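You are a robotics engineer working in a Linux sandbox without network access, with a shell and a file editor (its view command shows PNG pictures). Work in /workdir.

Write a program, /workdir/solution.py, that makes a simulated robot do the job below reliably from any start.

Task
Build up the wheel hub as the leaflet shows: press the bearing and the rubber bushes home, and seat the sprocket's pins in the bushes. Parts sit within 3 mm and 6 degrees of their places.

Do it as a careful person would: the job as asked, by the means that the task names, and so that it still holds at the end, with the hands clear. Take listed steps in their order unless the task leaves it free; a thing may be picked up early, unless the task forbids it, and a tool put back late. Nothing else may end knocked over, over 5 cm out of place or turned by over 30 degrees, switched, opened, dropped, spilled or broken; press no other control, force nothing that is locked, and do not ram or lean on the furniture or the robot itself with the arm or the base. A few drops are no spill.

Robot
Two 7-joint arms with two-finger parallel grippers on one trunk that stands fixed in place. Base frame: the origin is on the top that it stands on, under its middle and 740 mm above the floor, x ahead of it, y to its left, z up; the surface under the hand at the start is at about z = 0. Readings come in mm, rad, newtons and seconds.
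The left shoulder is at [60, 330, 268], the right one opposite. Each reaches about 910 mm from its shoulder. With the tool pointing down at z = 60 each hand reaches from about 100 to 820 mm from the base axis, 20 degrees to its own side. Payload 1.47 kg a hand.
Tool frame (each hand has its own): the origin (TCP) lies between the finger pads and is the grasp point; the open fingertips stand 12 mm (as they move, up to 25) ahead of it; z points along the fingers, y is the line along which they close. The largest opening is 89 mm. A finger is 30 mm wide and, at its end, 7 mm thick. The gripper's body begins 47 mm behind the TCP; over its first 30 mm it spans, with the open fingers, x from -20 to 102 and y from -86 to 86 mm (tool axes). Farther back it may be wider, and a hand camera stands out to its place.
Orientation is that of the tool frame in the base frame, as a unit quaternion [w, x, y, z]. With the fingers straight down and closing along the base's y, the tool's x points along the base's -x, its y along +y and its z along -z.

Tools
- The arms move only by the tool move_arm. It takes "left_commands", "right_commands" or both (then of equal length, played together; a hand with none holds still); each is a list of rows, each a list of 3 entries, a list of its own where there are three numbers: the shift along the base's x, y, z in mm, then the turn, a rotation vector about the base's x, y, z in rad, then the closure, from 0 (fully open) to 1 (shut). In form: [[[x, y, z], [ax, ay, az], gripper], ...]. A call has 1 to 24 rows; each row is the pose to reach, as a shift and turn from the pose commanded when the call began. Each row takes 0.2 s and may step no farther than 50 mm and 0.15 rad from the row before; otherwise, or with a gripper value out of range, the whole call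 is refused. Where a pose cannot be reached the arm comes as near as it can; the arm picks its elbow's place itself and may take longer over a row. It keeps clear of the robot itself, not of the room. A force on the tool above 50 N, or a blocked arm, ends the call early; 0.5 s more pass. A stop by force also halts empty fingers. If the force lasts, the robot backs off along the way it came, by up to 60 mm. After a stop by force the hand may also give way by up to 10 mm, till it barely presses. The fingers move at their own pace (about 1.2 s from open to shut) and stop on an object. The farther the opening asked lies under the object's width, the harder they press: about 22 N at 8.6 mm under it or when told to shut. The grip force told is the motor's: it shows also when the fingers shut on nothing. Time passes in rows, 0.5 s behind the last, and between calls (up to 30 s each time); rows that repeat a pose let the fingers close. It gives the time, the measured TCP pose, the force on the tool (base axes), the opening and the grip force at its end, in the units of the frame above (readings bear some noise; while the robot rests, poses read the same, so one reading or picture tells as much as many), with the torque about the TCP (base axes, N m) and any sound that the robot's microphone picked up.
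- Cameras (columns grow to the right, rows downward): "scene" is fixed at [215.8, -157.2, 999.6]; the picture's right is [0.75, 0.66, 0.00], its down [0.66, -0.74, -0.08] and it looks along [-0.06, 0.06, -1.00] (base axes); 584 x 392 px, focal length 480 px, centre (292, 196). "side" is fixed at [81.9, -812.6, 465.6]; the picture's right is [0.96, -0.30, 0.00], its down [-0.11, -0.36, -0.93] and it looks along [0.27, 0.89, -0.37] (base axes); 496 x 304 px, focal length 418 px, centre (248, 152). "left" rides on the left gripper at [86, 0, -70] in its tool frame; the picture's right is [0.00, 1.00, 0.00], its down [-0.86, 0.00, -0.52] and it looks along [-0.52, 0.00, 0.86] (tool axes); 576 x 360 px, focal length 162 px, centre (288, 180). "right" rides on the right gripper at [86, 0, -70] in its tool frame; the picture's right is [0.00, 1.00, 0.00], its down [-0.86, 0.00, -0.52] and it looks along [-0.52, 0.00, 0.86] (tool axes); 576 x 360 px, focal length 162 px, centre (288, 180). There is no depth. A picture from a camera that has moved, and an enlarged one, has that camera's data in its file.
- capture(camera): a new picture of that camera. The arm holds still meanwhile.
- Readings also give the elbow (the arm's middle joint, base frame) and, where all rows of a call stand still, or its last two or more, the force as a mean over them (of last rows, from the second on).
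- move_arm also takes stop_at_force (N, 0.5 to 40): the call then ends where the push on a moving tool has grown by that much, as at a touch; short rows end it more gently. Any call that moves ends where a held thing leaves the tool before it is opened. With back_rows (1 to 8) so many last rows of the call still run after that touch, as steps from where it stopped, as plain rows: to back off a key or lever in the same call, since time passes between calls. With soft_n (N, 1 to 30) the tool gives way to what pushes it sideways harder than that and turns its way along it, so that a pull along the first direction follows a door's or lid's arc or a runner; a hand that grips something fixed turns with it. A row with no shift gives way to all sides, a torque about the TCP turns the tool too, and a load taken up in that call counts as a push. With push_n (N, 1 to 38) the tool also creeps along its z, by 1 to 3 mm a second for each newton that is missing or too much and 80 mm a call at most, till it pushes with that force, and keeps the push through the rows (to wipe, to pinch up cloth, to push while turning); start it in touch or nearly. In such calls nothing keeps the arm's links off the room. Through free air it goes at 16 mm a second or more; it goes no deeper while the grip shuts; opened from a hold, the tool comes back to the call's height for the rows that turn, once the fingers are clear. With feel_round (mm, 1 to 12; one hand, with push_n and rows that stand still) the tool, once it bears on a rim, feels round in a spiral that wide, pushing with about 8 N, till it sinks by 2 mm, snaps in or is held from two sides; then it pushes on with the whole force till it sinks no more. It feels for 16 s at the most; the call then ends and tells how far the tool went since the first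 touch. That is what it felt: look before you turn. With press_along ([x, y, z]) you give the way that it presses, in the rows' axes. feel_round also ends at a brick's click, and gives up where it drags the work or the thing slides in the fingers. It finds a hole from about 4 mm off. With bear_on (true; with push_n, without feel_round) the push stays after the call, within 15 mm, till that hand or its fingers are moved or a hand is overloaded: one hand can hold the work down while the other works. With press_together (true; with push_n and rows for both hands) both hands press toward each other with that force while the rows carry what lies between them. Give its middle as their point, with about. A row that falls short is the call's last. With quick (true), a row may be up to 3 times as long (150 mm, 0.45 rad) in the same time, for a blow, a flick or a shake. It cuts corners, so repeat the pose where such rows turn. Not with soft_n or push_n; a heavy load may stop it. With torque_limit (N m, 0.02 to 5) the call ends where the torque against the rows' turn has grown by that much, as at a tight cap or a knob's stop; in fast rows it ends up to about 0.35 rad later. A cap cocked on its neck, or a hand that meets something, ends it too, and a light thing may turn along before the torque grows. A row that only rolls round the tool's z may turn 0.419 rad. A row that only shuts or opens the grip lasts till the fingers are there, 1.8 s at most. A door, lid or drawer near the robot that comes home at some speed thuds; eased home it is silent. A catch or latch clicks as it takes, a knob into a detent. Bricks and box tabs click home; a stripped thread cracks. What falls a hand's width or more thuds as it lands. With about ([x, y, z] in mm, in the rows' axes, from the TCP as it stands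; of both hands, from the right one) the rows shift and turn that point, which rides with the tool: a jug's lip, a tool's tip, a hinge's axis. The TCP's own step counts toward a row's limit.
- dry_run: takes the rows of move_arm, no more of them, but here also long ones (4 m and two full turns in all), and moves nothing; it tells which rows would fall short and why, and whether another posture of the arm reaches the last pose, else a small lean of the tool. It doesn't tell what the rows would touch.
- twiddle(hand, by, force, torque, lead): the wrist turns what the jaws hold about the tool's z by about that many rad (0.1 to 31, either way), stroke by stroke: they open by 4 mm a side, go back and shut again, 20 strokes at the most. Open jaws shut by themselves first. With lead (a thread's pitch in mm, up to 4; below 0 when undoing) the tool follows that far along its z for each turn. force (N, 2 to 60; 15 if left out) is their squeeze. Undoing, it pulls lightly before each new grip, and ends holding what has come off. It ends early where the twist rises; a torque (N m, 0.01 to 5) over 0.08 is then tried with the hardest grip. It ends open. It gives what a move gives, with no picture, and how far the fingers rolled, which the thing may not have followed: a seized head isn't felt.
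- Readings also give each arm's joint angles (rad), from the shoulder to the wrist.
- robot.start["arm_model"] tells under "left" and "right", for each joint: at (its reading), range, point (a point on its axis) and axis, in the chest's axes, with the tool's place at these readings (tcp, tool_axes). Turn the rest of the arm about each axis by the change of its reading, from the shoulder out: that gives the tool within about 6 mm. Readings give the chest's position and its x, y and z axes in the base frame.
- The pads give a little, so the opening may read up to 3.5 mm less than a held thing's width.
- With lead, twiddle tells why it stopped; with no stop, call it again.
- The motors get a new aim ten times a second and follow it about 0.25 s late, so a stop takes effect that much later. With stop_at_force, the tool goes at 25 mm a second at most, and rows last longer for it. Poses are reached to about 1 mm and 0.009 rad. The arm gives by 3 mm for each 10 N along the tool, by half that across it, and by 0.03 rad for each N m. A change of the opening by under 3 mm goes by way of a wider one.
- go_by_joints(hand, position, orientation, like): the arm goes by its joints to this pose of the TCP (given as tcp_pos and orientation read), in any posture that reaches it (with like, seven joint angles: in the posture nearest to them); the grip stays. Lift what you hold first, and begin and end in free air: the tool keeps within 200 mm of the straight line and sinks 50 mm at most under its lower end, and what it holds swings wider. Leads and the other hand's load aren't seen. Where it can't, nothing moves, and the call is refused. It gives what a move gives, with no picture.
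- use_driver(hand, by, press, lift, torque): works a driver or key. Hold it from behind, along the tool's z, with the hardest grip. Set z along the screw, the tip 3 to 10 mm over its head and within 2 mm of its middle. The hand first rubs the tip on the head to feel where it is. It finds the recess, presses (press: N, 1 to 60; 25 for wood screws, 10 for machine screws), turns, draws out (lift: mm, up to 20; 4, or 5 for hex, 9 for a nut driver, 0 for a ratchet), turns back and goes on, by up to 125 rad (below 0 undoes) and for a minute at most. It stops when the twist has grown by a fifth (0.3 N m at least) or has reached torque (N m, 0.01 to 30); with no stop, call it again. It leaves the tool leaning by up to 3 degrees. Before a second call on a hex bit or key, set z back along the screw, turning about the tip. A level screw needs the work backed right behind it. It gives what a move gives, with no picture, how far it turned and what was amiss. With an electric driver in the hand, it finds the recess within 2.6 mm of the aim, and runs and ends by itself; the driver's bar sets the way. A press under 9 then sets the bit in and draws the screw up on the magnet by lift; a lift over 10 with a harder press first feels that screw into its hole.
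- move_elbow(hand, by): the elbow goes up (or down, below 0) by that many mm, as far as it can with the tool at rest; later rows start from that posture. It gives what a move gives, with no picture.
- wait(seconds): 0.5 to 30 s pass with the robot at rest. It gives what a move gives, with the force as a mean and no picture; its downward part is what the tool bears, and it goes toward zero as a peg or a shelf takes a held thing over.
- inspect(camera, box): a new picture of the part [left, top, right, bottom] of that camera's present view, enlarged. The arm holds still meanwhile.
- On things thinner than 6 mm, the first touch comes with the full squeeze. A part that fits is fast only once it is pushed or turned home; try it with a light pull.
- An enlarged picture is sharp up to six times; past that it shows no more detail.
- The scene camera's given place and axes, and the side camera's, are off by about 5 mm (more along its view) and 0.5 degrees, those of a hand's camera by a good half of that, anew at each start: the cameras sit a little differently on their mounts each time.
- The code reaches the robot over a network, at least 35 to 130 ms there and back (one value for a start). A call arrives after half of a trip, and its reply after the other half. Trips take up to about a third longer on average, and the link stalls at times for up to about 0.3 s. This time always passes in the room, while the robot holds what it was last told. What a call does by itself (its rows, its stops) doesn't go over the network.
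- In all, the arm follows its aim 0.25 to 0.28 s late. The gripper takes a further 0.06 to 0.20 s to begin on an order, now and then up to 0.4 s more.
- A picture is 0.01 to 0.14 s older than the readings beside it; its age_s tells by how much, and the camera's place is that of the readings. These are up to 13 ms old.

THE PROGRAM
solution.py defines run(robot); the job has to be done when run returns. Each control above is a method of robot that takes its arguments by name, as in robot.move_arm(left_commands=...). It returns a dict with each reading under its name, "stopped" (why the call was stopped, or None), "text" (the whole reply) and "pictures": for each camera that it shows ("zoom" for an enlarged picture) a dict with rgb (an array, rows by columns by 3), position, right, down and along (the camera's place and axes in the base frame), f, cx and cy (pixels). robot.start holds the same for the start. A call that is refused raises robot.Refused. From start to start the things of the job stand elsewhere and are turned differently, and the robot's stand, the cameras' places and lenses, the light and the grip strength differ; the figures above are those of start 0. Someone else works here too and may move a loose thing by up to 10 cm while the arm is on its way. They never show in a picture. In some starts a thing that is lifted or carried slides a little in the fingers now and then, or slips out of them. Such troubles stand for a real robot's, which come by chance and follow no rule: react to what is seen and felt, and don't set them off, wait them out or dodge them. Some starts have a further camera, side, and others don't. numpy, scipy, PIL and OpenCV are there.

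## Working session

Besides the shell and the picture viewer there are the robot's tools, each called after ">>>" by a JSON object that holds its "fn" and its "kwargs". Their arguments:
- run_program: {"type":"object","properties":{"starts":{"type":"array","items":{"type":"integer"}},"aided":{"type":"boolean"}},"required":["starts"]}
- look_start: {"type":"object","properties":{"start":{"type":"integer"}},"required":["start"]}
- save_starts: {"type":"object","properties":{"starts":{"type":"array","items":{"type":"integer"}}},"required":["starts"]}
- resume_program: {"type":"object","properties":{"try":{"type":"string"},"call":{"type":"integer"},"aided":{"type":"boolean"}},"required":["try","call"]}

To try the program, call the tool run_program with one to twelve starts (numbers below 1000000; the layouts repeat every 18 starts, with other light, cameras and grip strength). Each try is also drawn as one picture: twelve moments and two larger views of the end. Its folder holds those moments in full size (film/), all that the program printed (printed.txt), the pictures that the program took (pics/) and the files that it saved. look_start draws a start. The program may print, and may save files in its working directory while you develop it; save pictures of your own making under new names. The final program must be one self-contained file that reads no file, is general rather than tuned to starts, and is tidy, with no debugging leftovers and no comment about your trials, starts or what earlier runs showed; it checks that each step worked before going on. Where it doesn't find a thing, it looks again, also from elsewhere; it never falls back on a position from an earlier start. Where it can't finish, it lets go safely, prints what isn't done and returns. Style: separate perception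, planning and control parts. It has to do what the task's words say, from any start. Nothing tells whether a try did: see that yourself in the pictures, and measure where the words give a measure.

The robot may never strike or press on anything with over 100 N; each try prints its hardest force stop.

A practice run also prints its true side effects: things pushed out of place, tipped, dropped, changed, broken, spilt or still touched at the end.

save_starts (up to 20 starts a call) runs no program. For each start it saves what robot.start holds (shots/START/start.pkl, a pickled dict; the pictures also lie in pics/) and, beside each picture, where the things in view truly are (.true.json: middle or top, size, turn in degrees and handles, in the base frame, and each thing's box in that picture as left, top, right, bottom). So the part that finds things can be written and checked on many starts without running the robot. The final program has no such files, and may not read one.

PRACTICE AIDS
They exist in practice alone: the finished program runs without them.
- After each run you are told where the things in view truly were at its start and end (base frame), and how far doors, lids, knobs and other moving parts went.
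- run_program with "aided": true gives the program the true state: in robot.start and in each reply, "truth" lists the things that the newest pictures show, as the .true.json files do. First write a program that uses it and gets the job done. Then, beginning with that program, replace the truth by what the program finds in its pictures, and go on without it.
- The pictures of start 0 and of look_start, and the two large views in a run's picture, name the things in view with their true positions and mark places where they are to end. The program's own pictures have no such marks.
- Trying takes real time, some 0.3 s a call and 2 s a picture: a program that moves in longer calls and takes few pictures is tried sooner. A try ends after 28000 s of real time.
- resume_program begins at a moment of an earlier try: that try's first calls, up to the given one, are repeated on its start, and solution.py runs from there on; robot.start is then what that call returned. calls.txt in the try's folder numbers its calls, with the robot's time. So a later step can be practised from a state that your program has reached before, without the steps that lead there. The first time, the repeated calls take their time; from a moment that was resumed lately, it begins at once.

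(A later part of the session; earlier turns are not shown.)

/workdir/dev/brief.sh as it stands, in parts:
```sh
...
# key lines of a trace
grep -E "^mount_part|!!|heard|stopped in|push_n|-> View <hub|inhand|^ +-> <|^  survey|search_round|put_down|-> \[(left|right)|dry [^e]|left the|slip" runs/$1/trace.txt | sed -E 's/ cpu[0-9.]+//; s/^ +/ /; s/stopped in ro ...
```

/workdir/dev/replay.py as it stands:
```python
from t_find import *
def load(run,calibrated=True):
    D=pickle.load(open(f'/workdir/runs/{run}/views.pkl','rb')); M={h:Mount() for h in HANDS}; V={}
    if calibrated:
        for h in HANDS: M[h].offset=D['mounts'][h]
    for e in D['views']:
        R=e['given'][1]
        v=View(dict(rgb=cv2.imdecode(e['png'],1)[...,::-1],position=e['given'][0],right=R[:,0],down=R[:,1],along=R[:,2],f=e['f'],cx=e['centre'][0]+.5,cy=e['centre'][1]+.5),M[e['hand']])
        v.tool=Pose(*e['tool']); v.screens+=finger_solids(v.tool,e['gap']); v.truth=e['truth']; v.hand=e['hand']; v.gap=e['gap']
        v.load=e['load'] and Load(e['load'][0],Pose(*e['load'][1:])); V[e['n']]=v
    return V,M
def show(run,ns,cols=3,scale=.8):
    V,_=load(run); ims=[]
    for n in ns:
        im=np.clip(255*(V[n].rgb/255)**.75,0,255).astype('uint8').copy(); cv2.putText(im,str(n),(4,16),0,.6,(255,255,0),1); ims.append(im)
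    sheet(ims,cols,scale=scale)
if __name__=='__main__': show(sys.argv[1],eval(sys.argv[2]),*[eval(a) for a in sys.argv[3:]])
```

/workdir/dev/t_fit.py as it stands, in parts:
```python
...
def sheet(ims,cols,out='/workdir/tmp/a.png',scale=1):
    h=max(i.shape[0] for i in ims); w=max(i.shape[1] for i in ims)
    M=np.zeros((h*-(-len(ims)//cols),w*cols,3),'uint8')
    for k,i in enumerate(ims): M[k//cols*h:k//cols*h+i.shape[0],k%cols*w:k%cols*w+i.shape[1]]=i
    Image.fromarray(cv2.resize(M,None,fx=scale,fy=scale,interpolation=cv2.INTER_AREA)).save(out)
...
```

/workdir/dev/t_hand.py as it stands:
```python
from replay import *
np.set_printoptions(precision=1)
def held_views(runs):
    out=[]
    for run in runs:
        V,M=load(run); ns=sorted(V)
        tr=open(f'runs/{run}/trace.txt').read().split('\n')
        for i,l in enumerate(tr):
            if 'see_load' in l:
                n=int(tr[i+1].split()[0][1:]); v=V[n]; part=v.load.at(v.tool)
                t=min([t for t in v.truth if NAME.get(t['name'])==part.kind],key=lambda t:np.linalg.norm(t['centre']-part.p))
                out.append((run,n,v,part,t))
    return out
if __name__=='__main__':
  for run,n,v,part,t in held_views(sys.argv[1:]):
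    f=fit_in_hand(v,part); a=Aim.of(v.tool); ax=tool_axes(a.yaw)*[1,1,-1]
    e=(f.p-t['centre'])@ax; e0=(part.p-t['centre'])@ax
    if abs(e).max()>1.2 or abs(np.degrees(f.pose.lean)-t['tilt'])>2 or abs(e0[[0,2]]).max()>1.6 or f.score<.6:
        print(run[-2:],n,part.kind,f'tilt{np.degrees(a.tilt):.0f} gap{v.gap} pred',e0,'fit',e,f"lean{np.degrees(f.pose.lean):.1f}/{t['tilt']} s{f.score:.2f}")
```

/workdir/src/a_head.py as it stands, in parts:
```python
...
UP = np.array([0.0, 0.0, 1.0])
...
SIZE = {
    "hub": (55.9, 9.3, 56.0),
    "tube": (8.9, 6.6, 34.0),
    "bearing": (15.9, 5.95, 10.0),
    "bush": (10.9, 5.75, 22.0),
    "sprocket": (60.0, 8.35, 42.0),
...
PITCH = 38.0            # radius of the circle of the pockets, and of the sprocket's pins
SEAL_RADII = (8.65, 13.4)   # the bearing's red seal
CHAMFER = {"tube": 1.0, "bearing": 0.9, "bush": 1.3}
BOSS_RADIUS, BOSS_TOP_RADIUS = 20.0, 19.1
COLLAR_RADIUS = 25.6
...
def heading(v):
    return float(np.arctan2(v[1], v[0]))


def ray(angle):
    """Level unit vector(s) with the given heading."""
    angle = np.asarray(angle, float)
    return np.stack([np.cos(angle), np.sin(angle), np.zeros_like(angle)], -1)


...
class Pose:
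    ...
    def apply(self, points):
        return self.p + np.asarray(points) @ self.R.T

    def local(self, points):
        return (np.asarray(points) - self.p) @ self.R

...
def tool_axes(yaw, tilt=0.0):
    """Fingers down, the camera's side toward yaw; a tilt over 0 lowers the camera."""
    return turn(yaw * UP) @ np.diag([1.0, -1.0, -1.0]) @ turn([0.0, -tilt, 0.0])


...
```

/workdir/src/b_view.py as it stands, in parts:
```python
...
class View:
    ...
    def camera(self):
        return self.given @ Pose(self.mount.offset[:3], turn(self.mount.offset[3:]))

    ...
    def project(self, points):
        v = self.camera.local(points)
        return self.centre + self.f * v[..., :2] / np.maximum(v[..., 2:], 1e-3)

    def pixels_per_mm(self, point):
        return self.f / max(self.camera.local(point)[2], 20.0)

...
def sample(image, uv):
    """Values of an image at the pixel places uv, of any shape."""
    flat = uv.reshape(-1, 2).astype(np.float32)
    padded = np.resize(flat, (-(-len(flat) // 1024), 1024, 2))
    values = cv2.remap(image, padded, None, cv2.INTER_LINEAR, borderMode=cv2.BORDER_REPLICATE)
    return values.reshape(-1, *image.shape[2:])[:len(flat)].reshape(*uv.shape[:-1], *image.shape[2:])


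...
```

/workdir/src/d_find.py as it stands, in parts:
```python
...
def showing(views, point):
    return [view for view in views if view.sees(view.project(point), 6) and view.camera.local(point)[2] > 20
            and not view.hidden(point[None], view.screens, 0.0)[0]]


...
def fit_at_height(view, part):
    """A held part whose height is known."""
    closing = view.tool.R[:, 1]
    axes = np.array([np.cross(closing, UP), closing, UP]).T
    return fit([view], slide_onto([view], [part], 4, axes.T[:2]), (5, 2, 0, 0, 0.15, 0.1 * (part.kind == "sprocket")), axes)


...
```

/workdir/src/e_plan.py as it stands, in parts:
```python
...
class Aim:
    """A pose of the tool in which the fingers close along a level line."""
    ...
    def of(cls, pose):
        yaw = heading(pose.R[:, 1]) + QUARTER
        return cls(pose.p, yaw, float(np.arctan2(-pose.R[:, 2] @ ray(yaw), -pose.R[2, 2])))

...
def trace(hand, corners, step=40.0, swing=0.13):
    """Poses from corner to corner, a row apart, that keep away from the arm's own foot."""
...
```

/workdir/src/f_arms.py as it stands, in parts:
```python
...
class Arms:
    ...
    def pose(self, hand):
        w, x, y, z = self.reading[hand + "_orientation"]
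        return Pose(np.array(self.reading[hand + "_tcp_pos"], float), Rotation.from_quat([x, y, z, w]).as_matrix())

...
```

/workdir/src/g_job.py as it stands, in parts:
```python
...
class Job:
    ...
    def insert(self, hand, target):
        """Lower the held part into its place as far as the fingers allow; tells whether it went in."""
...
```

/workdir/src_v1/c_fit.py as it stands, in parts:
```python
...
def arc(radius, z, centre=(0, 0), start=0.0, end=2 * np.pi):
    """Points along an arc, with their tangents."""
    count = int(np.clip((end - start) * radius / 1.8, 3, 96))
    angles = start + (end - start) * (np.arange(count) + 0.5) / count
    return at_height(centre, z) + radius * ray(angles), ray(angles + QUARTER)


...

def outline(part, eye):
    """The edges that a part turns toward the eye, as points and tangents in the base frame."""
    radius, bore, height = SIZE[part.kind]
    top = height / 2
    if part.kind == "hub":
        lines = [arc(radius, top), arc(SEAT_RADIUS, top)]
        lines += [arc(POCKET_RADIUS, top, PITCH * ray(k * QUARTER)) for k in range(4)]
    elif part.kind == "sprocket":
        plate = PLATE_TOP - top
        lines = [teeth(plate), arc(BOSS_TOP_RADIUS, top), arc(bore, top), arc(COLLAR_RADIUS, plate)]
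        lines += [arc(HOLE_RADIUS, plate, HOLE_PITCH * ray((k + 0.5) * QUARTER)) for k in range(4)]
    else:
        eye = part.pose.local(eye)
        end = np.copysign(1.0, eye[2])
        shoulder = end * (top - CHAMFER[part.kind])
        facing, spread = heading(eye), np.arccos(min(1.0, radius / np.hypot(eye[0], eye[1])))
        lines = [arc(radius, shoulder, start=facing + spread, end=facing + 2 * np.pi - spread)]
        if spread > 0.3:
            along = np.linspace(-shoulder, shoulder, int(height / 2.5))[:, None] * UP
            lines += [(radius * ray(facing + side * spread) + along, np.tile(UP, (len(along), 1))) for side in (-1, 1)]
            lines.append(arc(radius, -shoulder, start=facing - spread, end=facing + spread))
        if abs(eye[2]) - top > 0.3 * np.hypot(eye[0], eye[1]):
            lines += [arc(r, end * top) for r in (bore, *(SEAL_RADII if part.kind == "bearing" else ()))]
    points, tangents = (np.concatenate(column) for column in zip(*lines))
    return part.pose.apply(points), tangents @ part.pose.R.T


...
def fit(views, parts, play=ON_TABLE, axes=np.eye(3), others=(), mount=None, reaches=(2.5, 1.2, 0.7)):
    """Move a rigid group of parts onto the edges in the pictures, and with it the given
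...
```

View /workdir/tmp/a.png

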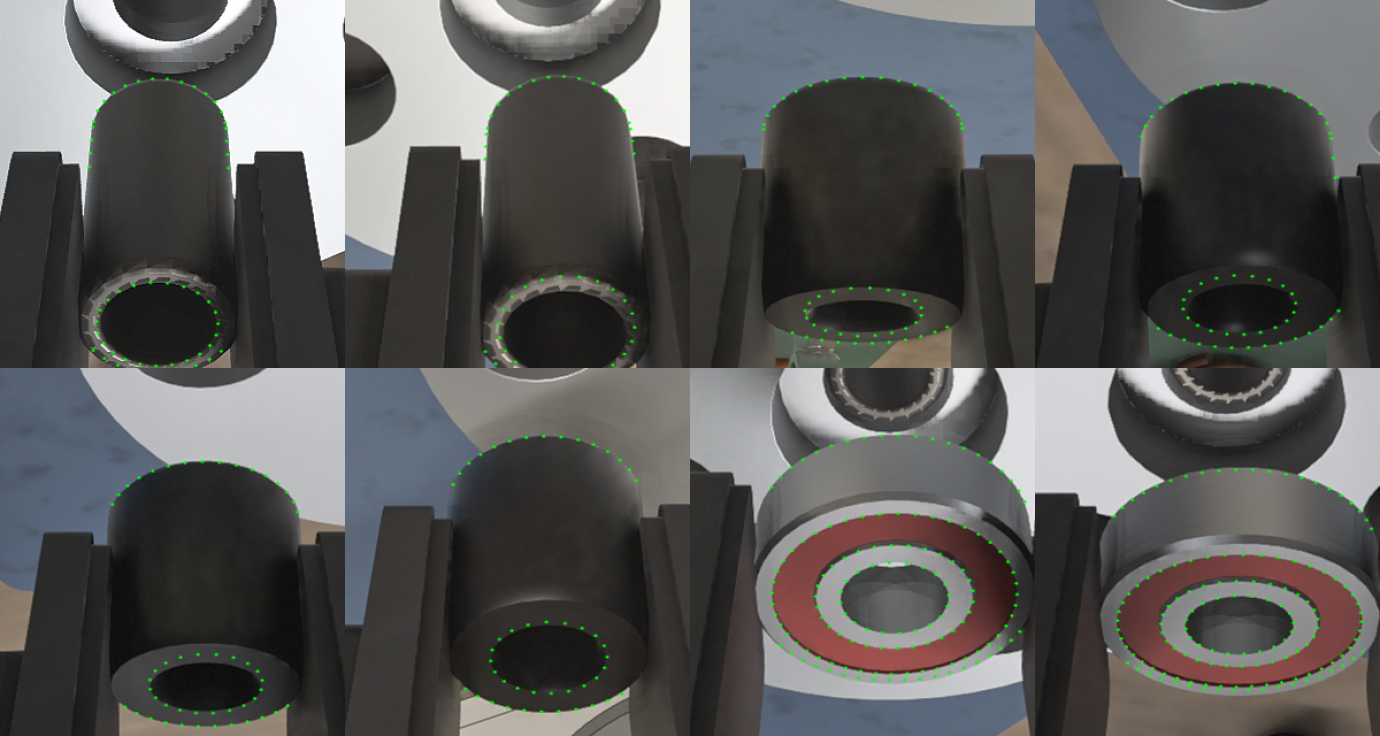

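```bash
cd /workdir && cat > tmp/v.py <<'E'
import sys; sys.path.insert(0,'dev')
from t_hand import *
H={(r[-1],n):(v,p,t) for r,n,v,p,t in held_views(['011_start3','011_start5'])}
ims=[]
def g(im,gam=.45,s=1): return cv2.resize(np.clip(255*(im/255)**gam,0,255).astype('uint8'),None,fx=s,fy=s,interpolation=cv2.INTER_CUBIC)
for k in [('3',180),('5',183)]:
    v,p,t=H[k]; ims.append(g(v.rgb[60:340,150:430],s=1.6))
V,M=load('011_start4'); ns=sorted(V); 
tt=[t for t in V[ns[-1]].truth+V[ns[-2]].truth+V[ns[-8]].truth if 'tube' in t['name']][0]; print(tt)
best=sorted([v for n,v in V.items() if n>56 and showing([v],np.array(tt['centre']))],key=lambda v:-v.pixels_per_mm(np.array(tt['centre'])))
for v in best[:1]+best[5:6]+best[9:10]+best[14:15]:
    u=v.project(np.array(tt['centre'])).round().astype(int); im=cv2.copyMakeBorder(v.rgb,50,50,50,50,0)
    ims.append(g(im[u[1]-6:u[1]+106,u[0]-6:u[0]+106] if min(u)>6 else im[:112,:112],.7,4))
sheet(ims,3)
E
python3 tmp/v.py; grep -E "^ +pick|-> None \[" runs/011_start4/trace.txt | cut -c1-110 | tail -9
```

```text
{'name': 'spacer tube', 'centre': [249.0, 55.0, 11.0], 'size': [18.0, 18.0, 34.0], 'yaw': 128.0, 'tilt': 78, 'foot_top_z': [-4.0, 26.0]}
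    pick <tube [ 384.6 -518.2   17. ] lean0.0 yaw0.0 s0.42 true[249.0, 55.0, 11.0] tilt78> <tube [0. 0. 1.] le
      -> None [<sprocket [ 211.7 -284.4   21. ] lean0.0 yaw54.5 s0.92 true[212.0, -285.0, 21.0] tilt0 yaw54>, 
      -> None [<sprocket [ 212.5 -285.3   21. ] lean0.0 yaw54.6 s0.82 true[212.0, -285.0, 21.0] tilt0 yaw54>, 
    pick <tube [254.2 -63.   17. ] lean0.0 yaw0.0 s0.48 true[249.0, 55.0, 11.0] tilt78> <tube [0. 0. 1.] lean0
    pick <tube [ 385.4 -519.6   17. ] lean0.0 yaw0.0 s0.47 true[249.0, 55.0, 11.0] tilt78> <tube [0. 0. 1.] le
      -> None [<sprocket [ 212.1 -285.1   21. ] lean0.0 yaw54.6 s0.86 true[212.0, -285.0, 21.0] tilt0 yaw54>, 
    pick <tube [ 379.  -376.3   17. ] lean0.0 yaw0.0 s0.47 true[249.0, 55.0, 11.0] tilt78> <tube [0. 0. 1.] le
      -> None [<sprocket [ 212.6 -285.2   21. ] lean0.0 yaw54.5 s0.86 true[212.0, -285.0, 21.0] tilt0 yaw54>, 
    pick <tube [ 384.8 -517.9   17. ] lean0.0 yaw0.0 s0.41 true[249.0, 55.0, 11.0] tilt78> <tube [0. 0. 1.] le
```

View /workdir/tmp/a.png

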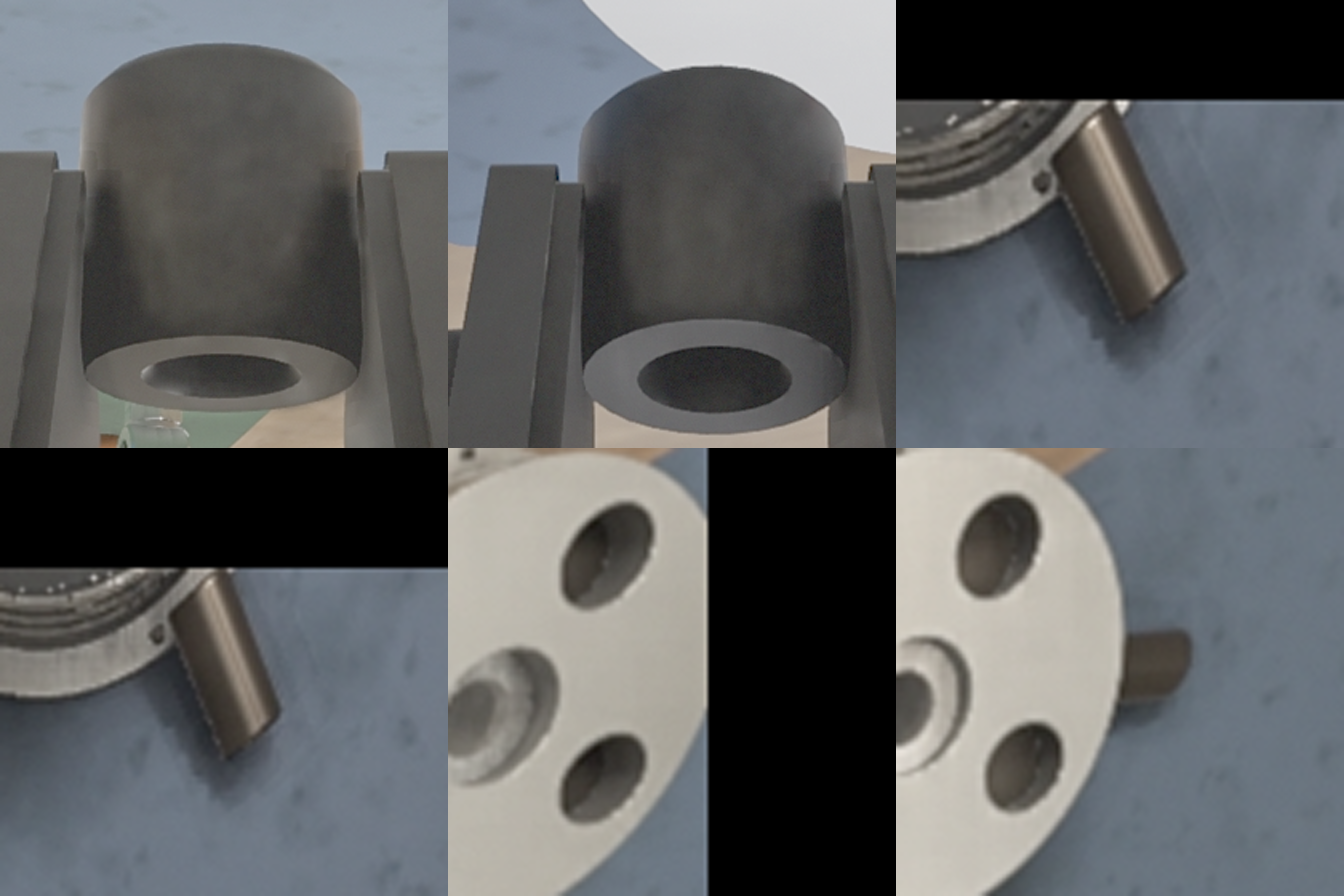

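```bash
cd /workdir && python3 - <<'E'
p='src/a_head.py'; s=open(p).read()
s=s.replace('CHAMFER = {"tube": 1.0, "bearing": 0.9, "bush": 1.3}\n','CHAMFER = {"tube": (1.0, 1.0), "bearing": (0.9, 0.9), "bush": (1.05, 2.0)}      # across and along the axis\n')
s=s.replace('"tube": (8.9, 6.6, 34.0)','"tube": (8.95, 6.6, 34.0)').replace('"bush": (10.9, 5.75, 22.0)','"bush": (10.95, 5.75, 22.0)')
s=s.replace("SEAL_RADII = (8.65, 13.4)    # the bearing's red seal","SEAL_RADII = (8.65, 13.4)   # the bearing's red seal\nFACE_RINGS = {\"tube\": (6.6,), \"bearing\": (5.95, *SEAL_RADII), \"bush\": (5.75, 9.9)}     # edges on an end face")
open(p,'w').write(s)
p='src/c_fit.py'; s=open(p).read()
i=s.index("        eye = part.pose.local(eye)\n"); j=s.index("    points, tangents = (np.concatenate(column)")
s=s[:i]+"        lines = sleeve_lines(part.kind, part.pose.local(eye))\n"+s[j:]
s=s.replace('''def outline(part, eye):''','''def sleeve_lines(kind, eye):
    """The silhouette of a chamfered sleeve and the rings on the end that faces the eye, in its own frame."""
    radius, _, height = SIZE[kind]
    inward, length = CHAMFER[kind]
    end = np.copysign(height / 2, eye[2])
    shoulder = end - np.copysign(length, end)
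    facing, distance = heading(eye), max(np.hypot(eye[0], eye[1]), 1.0)
    rise = (abs(eye[2]) - height / 2) / distance
    wall = np.arccos(min(1.0, radius / distance))       # the wall is seen this far round, the chamfers so much more or less
    upper, lower = (np.arccos(np.clip(radius / distance + sign * rise * inward / length, -1, 1)) for sign in (-1, 1))
    arcs = [(radius, shoulder, wall, upper), (radius, -shoulder, lower, wall), (radius - inward, -end, 0.0, lower)]
    lines = []
    if rise > 0.25:
        lines += [arc(r, end) for r in FACE_RINGS[kind]]
    if rise <= 0.25 or max(FACE_RINGS[kind]) < radius - inward - 0.5:
        arcs.append((radius - inward, end, upper, np.pi))
    for side in (-1, 1):
        lines += [arc(r, z, start=facing + min(side * a, side * b), end=facing + max(side * a, side * b))
                  for r, z, a, b in arcs if b - a > 0.25]
        if wall > 0.3:
            along = np.linspace(-shoulder, shoulder, int(height / 2.5))[:, None] * UP
            lines.append((radius * ray(facing + side * wall) + along, np.tile(UP, (len(along), 1))))
    return lines


def outline(part, eye):''')
open(p,'w').write(s)
E
cat > tmp/v.py <<'E'
import sys; sys.path.insert(0,'dev')
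from t_hand import *
H=[x for x in held_views([f'011_start{k}' for k in (1,2,3,5,6)]) if x[3].kind=='tube']
ims=[]
for r,n,v,p,t in H:
    f=fit_at_height(v,p)
    rs=np.arange(5.5,9.6,.25); out=[]
    for a0 in (0,90,180):
        ang=np.radians(a0+np.arange(-25,26,2))+heading(f.pose.local(v.camera.p))
        out.append(sample(v.rgb,v.project(f.pose.apply(rs[:,None,None]*ray(ang)+17*UP))).mean((1,2)).round().astype(int))
    if len(ims)<3: print(r,*out,sep='\n')
    u=v.project(f.pose.apply(17*UP)).astype(int); im=cv2.copyMakeBorder(np.clip(255*(v.rgb/255)**.55,0,255).astype('uint8'),100,100,100,100,0)
    ims.append(cv2.resize(im[u[1]+10:u[1]+170,u[0]+10:u[0]+190],None,fx=1.5,fy=1.5))
print(rs)
sheet(ims,5)
E
python3 tmp/v.py; python3 dev/t_hand.py 011_start{1,2,3,4,5,6}
```

```text
Traceback (most recent call last):
  File "/workdir/tmp/v.py", line 6, in <module>
    f=fit_at_height(v,p)
  File "/workdir/src/d_find.py", line 166, in fit_at_height
    return fit([view], slide_onto([view], [part], 4, axes.T[:2]), (5, 2, 0, 0, 0.15, 0.1 * (part.kind == "sprocket")), axes)
                       ~~~~~~~~~~^^^^^^^^^^^^^^^^^^^^^^^^^^^^^^^
  File "/workdir/src/c_fit.py", line 123, in slide_onto
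    points, tangents = visible_outline(view, parts, others)
                       ~~~~~~~~~~~~~~~^^^^^^^^^^^^^^^^^^^^^
  File "/workdir/src/c_fit.py", line 69, in visible_outline
    p, t = outline(part, view.camera.p)
           ~~~~~~~^^^^^^^^^^^^^^^^^^^^^
  File "/workdir/src/c_fit.py", line 60, in outline
    lines = sleeve_lines(part.kind, part.pose.local(eye))
  File "/workdir/src/c_fit.py", line 36, in sleeve_lines
    lines += [arc(r, end) for r in FACE_RINGS[kind]]
                                   ^^^^^^^^^^
NameError: name 'FACE_RINGS' is not defined
Traceback (most recent call last):
  File "/workdir/dev/t_hand.py", line 16, in <module>
    f=fit_in_hand(v,part); a=Aim.of(v.tool); ax=tool_axes(a.yaw)*[1,1,-1]
  File "/workdir/src/d_find.py", line 156, in fit_in_hand
    guesses = [slide_onto([view], [Part(part.kind, pose)], 8, axes.T[[1, 2]]) for pose in swings]
               ~~~~~~~~~~^^^^^^^^^^^^^^^^^^^^^^^^^^^^^^^^^^^^^^^^^^^^^^^^^^^^
  File "/workdir/src/c_fit.py", line 123, in slide_onto
    points, tangents = visible_outline(view, parts, others)
                       ~~~~~~~~~~~~~~~^^^^^^^^^^^^^^^^^^^^^
  File "/workdir/src/c_fit.py", line 69, in visible_outline
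    p, t = outline(part, view.camera.p)
           ~~~~~~~^^^^^^^^^^^^^^^^^^^^^
  File "/workdir/src/c_fit.py", line 60, in outline
    lines = sleeve_lines(part.kind, part.pose.local(eye))
  File "/workdir/src/c_fit.py", line 36, in sleeve_lines
    lines += [arc(r, end) for r in FACE_RINGS[kind]]
                                   ^^^^^^^^^^
NameError: name 'FACE_RINGS' is not defined
```

View /workdir/tmp/a.png

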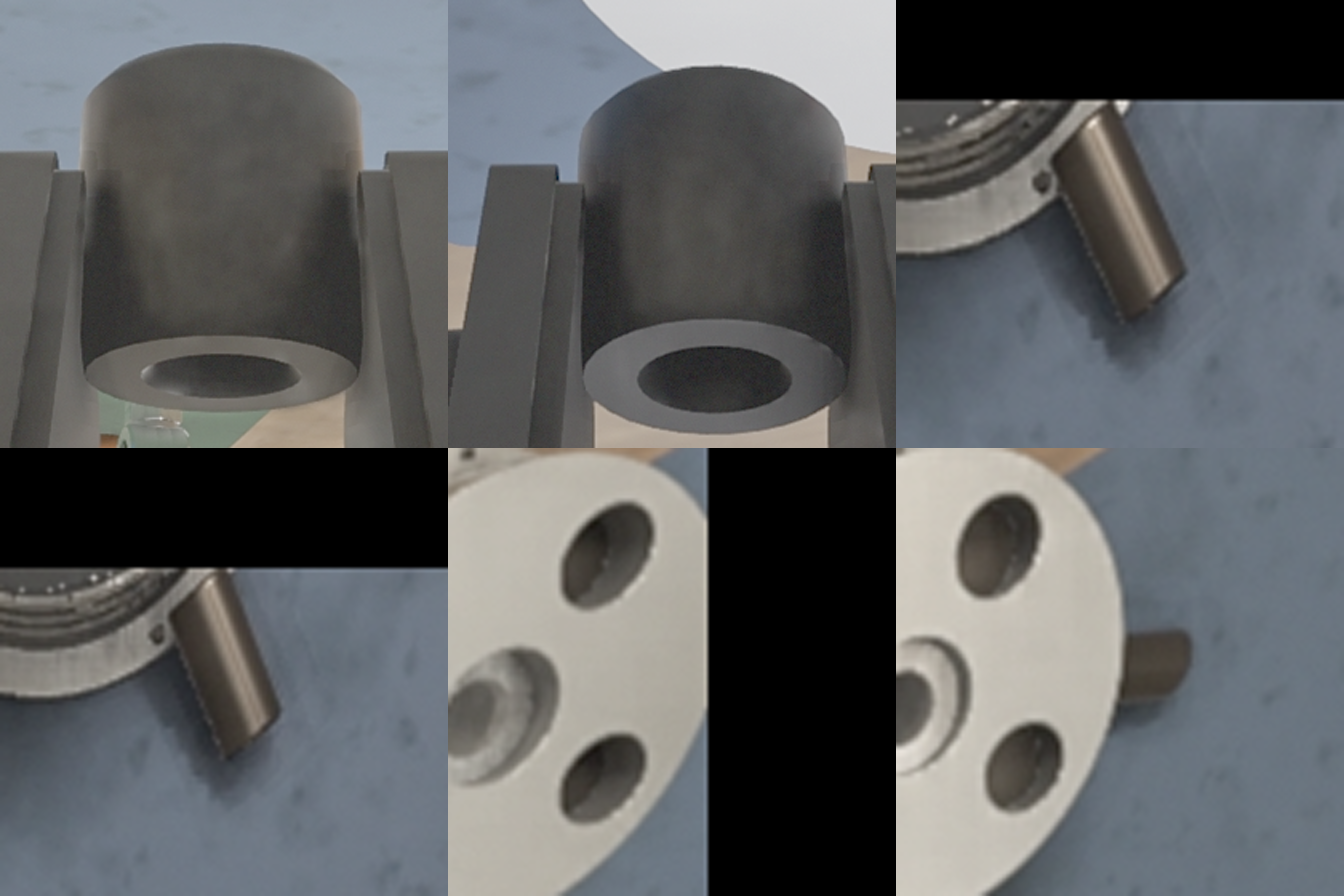

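```bash
cd /workdir && sed -i 's/^SEAL_RADII = .*/SEAL_RADII = (8.65, 13.4)   # the bearing'"'"'s red seal\nFACE_RINGS = {"tube": (6.6,), "bearing": (5.95, *SEAL_RADII), "bush": (5.75, 9.9)}     # edges on an end face/' src/a_head.py && python3 tmp/v.py && python3 dev/t_hand.py 011_start{1,2,3,4,5,6}
```

```text
011_start1
[ 9  9  9  5 48 47 54 86 85 93 75 61 34 26 25 22 22]
[ 11  13  22  50  86 101  79  70  43  36  32  18  27  28  28  28  27]
[12 13 37 66 94 78 85 58 45 48 19 19 19 20 20 19 19]
011_start2
[  4   4   4   4  17  37  44  46  51  64 101 127 111  78  51  38  31]
[ 5  7 11 23 50 66 64 63 59 46 38 35 19 16 17 17 19]
[ 10  19  39  73 101  99  72  51  44  50  71  93  98  97  97  97  97]
011_start3
[ 9 10  9  8 32 56 56 82 99 98 86 72 50 30 25 23 22]
[ 10  11  17  38  77 110  96  82  62  42  35  30  34  37  35  34  32]
[ 13  27  59  88  96  92  84  60  53  81 104 104 104 104 104 104 104]
[5.5 5.8 6.  6.2 6.5 6.8 7.  7.2 7.5 7.8 8.  8.2 8.5 8.8 9.  9.2 9.5]
t1 56 tube tilt0 gap17.8 pred [ 0.3 -0.2  0.5] fit [ 2.1 -0.3  2.4] lean4.0/0 s0.75
t2 57 tube tilt20 gap17.4 pred [0.7 0.2 0.5] fit [-1.3 -0.1 -0. ] lean5.0/1 s0.94
t3 56 tube tilt-0 gap17.9 pred [ 1.6 -0.6  0.3] fit [ 0.2 -0.2  0.3] lean0.3/0 s0.69
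t3 77 bearing tilt0 gap32.0 pred [ 2.  -0.8 -0.2] fit [ 0.1 -0.4 -0.2] lean0.5/0 s0.90
t5 57 tube tilt0 gap16.6 pred [ 2.8 -0.2 -0.9] fit [ 0.3 -0.4 -0.9] lean0.4/1 s0.76
t5 89 bearing tilt-1 gap30.7 pred [ 0.4 -0.1  1.7] fit [ 1.4 -0.1  0.1] lean6.5/6 s0.90
t5 99 bearing tilt6 gap30.7 pred [ 0.9  1.3 -0.3] fit [ 0.4  1.3 -0.3] lean7.6/8 s0.91
t5 125 bearing tilt-0 gap30.8 pred [ 0.8  1.9 -0.3] fit [-0.8  1.5 -0.3] lean0.7/0 s0.91
t5 183 bush tilt20 gap20.6 pred [ 0.5  0.9 -2. ] fit [-0.3  0.4 -0.6] lean0.6/1 s0.92
t5 287 bush tilt12 gap20.3 pred [ 0.3  0.3 -2.7] fit [-0.1  0.9 -0.7] lean0.4/1 s0.82
```

View /workdir/tmp/a.png

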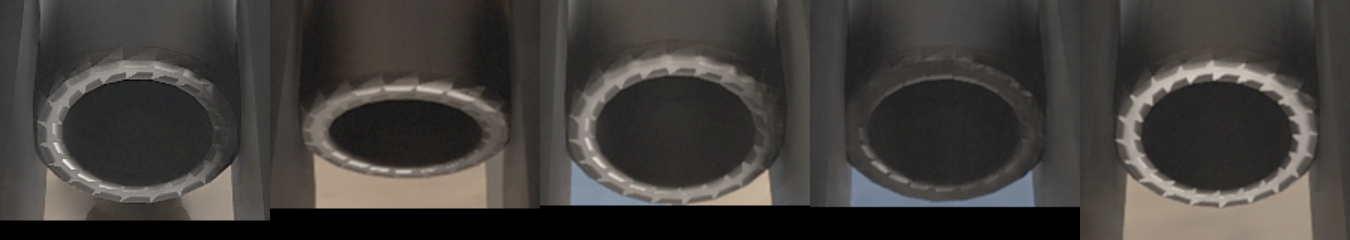

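```bash
cd /workdir && cat > tmp/v.py <<'E'
import sys; sys.path.insert(0,'dev')
from t_hand import *
G=fit.__globals__
A=held_views([f'011_start{k}' for k in (1,2,3,5,6)])
def free(v,p):
    closing=v.tool.R[:,1]; axes=np.array([np.cross(closing,UP),closing,UP]).T
    g=fit_at_height(v,p)
    return fit([v],[g],(3,2,5,0,.15,0),axes)
for kind,opts in (('tube',[((a,b),(r,)) for r in (6.2,6.35) for a,b in ((.6,1.5),(.8,1.5),(1,2),(.8,.8))]),('bush',[((1.05,2),(5.75,9.9)),((1.0,2),(5.75,10)),((1.15,2),(5.75,9.85))]),('bearing',[((.9,.9),(5.95,8.65,13.4)),((.7,.7),(5.9,8.62,13.38))])):
  H=[x for x in A if x[3].kind==kind]
  for ch,rings in opts:
    G['CHAMFER'][kind]=ch; G['FACE_RINGS'][kind]=rings; E=[]
    for r,n,v,p,t in H:
        f=free(v,p); ax=tool_axes(Aim.of(v.tool).yaw)*[1,1,-1]; a=f.pose.R[:,2]@ax
        E.append([*((f.p-t['centre'])@ax),np.degrees(a[0]) if t['tilt']<2 else np.nan,f.score])
    np.set_printoptions(precision=2); print(kind,ch,rings,len(E),np.nanmean(E,0),np.nanstd(E,0))
E
python3 tmp/v.py
```

```text
tube (0.6, 1.5) (6.2,) 5 [-0.17 -0.36 -0.27  0.25  0.88] [0.37 0.23 0.64 0.54 0.07]
tube (0.8, 1.5) (6.2,) 5 [ 0.37 -0.35  0.25  0.31  0.87] [0.4  0.23 0.67 0.57 0.07]
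tube (1, 2) (6.2,) 5 [ 0.91 -0.35  0.73  0.26  0.85] [0.37 0.22 0.56 0.48 0.08]
tube (0.8, 0.8) (6.2,) 5 [-0.29 -0.35 -0.35  0.49  0.86] [0.07 0.25 0.63 0.47 0.09]
tube (0.6, 1.5) (6.35,) 5 [-0.61 -0.38 -0.74 -0.31  0.87] [0.35 0.24 0.68 0.58 0.07]
tube (0.8, 1.5) (6.35,) 5 [-0.02 -0.37 -0.17 -0.23  0.85] [0.38 0.23 0.71 0.61 0.08]
tube (1, 2) (6.35,) 5 [ 0.59 -0.36  0.43 -0.21  0.82] [0.41 0.21 0.67 0.58 0.07]
tube (0.8, 0.8) (6.35,) 5 [-0.62 -0.37 -0.68  0.02  0.85] [0.15 0.26 0.69 0.57 0.08]
bush (1.05, 2) (5.75, 9.9) 27 [-0.18  0.21 -0.29 -0.69  0.83] [0.5  0.54 0.33 0.46 0.1 ]
bush (1.0, 2) (5.75, 10) 27 [-0.52  0.21 -0.63 -0.96  0.83] [0.47 0.55 0.29 0.47 0.1 ]
bush (1.15, 2) (5.75, 9.85) 27 [ 0.11  0.21 -0.04 -0.64  0.83] [0.47 0.55 0.35 0.45 0.09]
bearing (0.9, 0.9) (5.95, 8.65, 13.4) 8 [ 0.54  0.1   0.5  -0.1   0.91] [0.55 0.87 0.17 0.12 0.04]
bearing (0.7, 0.7) (5.9, 8.62, 13.38) 8 [ 0.35  0.1   0.33 -0.    0.93] [0.52 0.88 0.2  0.13 0.03]
```

```bash
cd /workdir && python3 - <<'E'
p='src/a_head.py'; s=open(p).read()
s=s.replace('"tube": (1.0, 1.0), "bearing": (0.9, 0.9), "bush": (1.05, 2.0)','"tube": (0.75, 1.5), "bearing": (0.6, 0.6), "bush": (1.15, 2.0)')
s=s.replace('"tube": (6.6,), "bearing": (5.95, *SEAL_RADII), "bush": (5.75, 9.9)','"tube": (6.25,), "bearing": (5.9, *SEAL_RADII), "bush": (5.75, 9.85)').replace("(8.65, 13.4) ","(8.62, 13.38)").replace("(8.95, 6.6,","(8.95, 6.25,")
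open(p,'w').write(s)
import re
for r in (1,2,3,5,6):
    L=open(f'runs/011_start{r}/trace.txt').read().split('\n'); out=[]
    for i,l in enumerate(L):
        if l.strip().startswith('insert'):
            ind=len(l)-len(l.lstrip()); j=i+1
            while len(L[j])-len(L[j].lstrip())>ind: j+=1
            B=L[i:j]; way=[x for x in L[i-22:i] if '-> Way' in x][-1]
            out.append(l.split()[2][1:3]+l.split()[1][0]+re.search(r' (-?\d+)\) \d+\)',way).group(1)+':'+'T'*any('changed by' in x for x in B)+'p'*sum('push_n' in x for x in B)+('' if '-> True' in B[-1] else 'FAIL'))
    print(r,' '.join(out))
E
grep -h -A2 "^ *sits" runs/011_start[12356]/trace.txt | grep -- '->' | sed -E 's/ +/ /g; s/lean.* s0/s0/; s/ cpu.*//' | awk '{printf "%s%s", $0, (NR%3? " |":"\n")}' | sed 's/-> //g; s/true//g; s/tilt/t/g' | cut -c1-200
```

```text
1 tur-0: ber-0:Tp bur0:Tp bur0: bur12: bur-0:Tp spr0:T
2 tur20: ber-0:Tp bur-0:Tp bur-0:Tp bur-0: bur0:TpFAIL bur0: spr20:T
3 tur-0: ber0:Tp bur-0:TpFAIL bur-1:TpFAIL bur-1: bur-0: bul28:Tp bur0:Tpp spr12:TpFAIL spr12:Tpp
5 tul0:Tp bel0:TppFAIL bel-1:TppFAIL bel6:pFAIL bel0:Tp bul20:Tp bul20:TpFAIL bul14:TpFAIL bul17: bul-0:Tp bur12:Tp spr0:Tp
6 tur-0: ber0:Tp bur-0:TpFAIL bur-0: bur0:Tpp bur-0:Tp bur-0:TpFAIL bur-1: spr12:Tpp
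 <tube [217.1 -44.3 31.5] s0.73 [216.0, -44.0, 29.0] t0> | <bearing [216.7 -44. 53. ] s0.85 [217.0, -44.0, 52.0] t0> | <bush [243.6 -71. 51.7] s0.88 [244.0, -71.0, 52.0] t0>
 <bush [243.7 -17.5 52.3] s0.90 [244.0, -17.0, 52.0] t0> | <bush [190.1 -17.3 52.5] s0.94 [190.0, -17.0, 52.0] t0> | <bush [189.7 -70.8 52.4] s0.91 [190.0, -71.0, 52.0] t0>
 <sprocket [217.3 -44. 68.4] s0.89 [217.0, -44.0, 68.0] t0 yaw45> | <tube [227.4 -54.8 28.7] s0.69 [227.0, -55.0, 29.0] t0> | <bearing [227.4 -54.6 55.4] s0.33 [227.0, -54.0, 57.0] t26>
 <bush [262.3 -41.4 51.5] s0.98 [263.0, -41.0, 52.0] t0> | <bush [214.6 -19.4 52. ] s0.93 [214.0, -19.0, 52.0] t0> | <bush [191.7 -68. 52.2] s0.92 [192.0, -68.0, 52.0] t0>
 <bush [239.7 -90.3 52.1] s0.98 [240.0, -90.0, 52.0] t0> | <sprocket [227.7 -55.1 68.6] s0.94 [227.0, -55.0, 68.0] t0 yaw21> | <tube [304.8 -90.6 31.7] s0.69 [304.0, -90.0, 29.0] t0>
 <bearing [304.1 -90.1 60.9] s0.38 [304.0, -90.0, 57.0] t24> | <bush [ 290. -125.6 52. ] s0.87 [290.0, -126.0, 52.0] t0> | <bush [ 339.9 -104.2 52.4] s0.85 [339.0, -104.0, 52.0] t0>
 <bush [317.6 -55.4 52.2] s0.83 [318.0, -55.0, 52.0] t0> | <bush [268.8 -75.9 52.1] s0.91 [268.0, -76.0, 52.0] t0> | <sprocket [305.1 -90.4 68.1] s0.94 [305.0, -90.0, 68.0] t0 yaw68>
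 <tube [308.3 32. 31.9] s0.64 [308.0, 32.0, 29.0] t0> | <bearing [308.3 31.4 53.4] s0.90 [307.0, 32.0, 52.0] t0> | <bush [345. 18.8 52. ] s0.84 [344.0, 19.0, 52.0] t0>
 <bush [322.1 66.9 52.6] s0.85 [321.0, 67.0, 52.0] t0> | <bush [273.4 43.8 51.9] s0.96 [272.0, 44.0, 52.0] t0> | <bush [295.7 -3.7 52.4] s0.80 [296.0, -5.0, 52.0] t0>
 <sprocket [308.4 32.8 68.2] s0.80 [308.0, 32.0, 68.0] t0 yaw70> | <tube [303.6 -65.7 31.8] s0.69 [304.0, -66.0, 29.0] t0> | <bearing [303.3 -65.4 52. ] s0.96 [304.0, -66.0, 52.0] t0>
 <bush [271.4 -86. 52.3] s0.98 [271.0, -87.0, 52.0] t0> | <bush [323.8 -97.8 51.9] s0.98 [324.0, -98.0, 52.0] t0> | <bush [334.9 -44.9 52.1] s0.98 [335.0, -45.0, 52.0] t0>
 <bush [282.3 -33.9 51.6] s0.99 [283.0, -34.0, 52.0] t0> | <sprocket [303.5 -64.6 68.2] s0.89 [304.0, -65.0, 68.0] t0 yaw33> |
```

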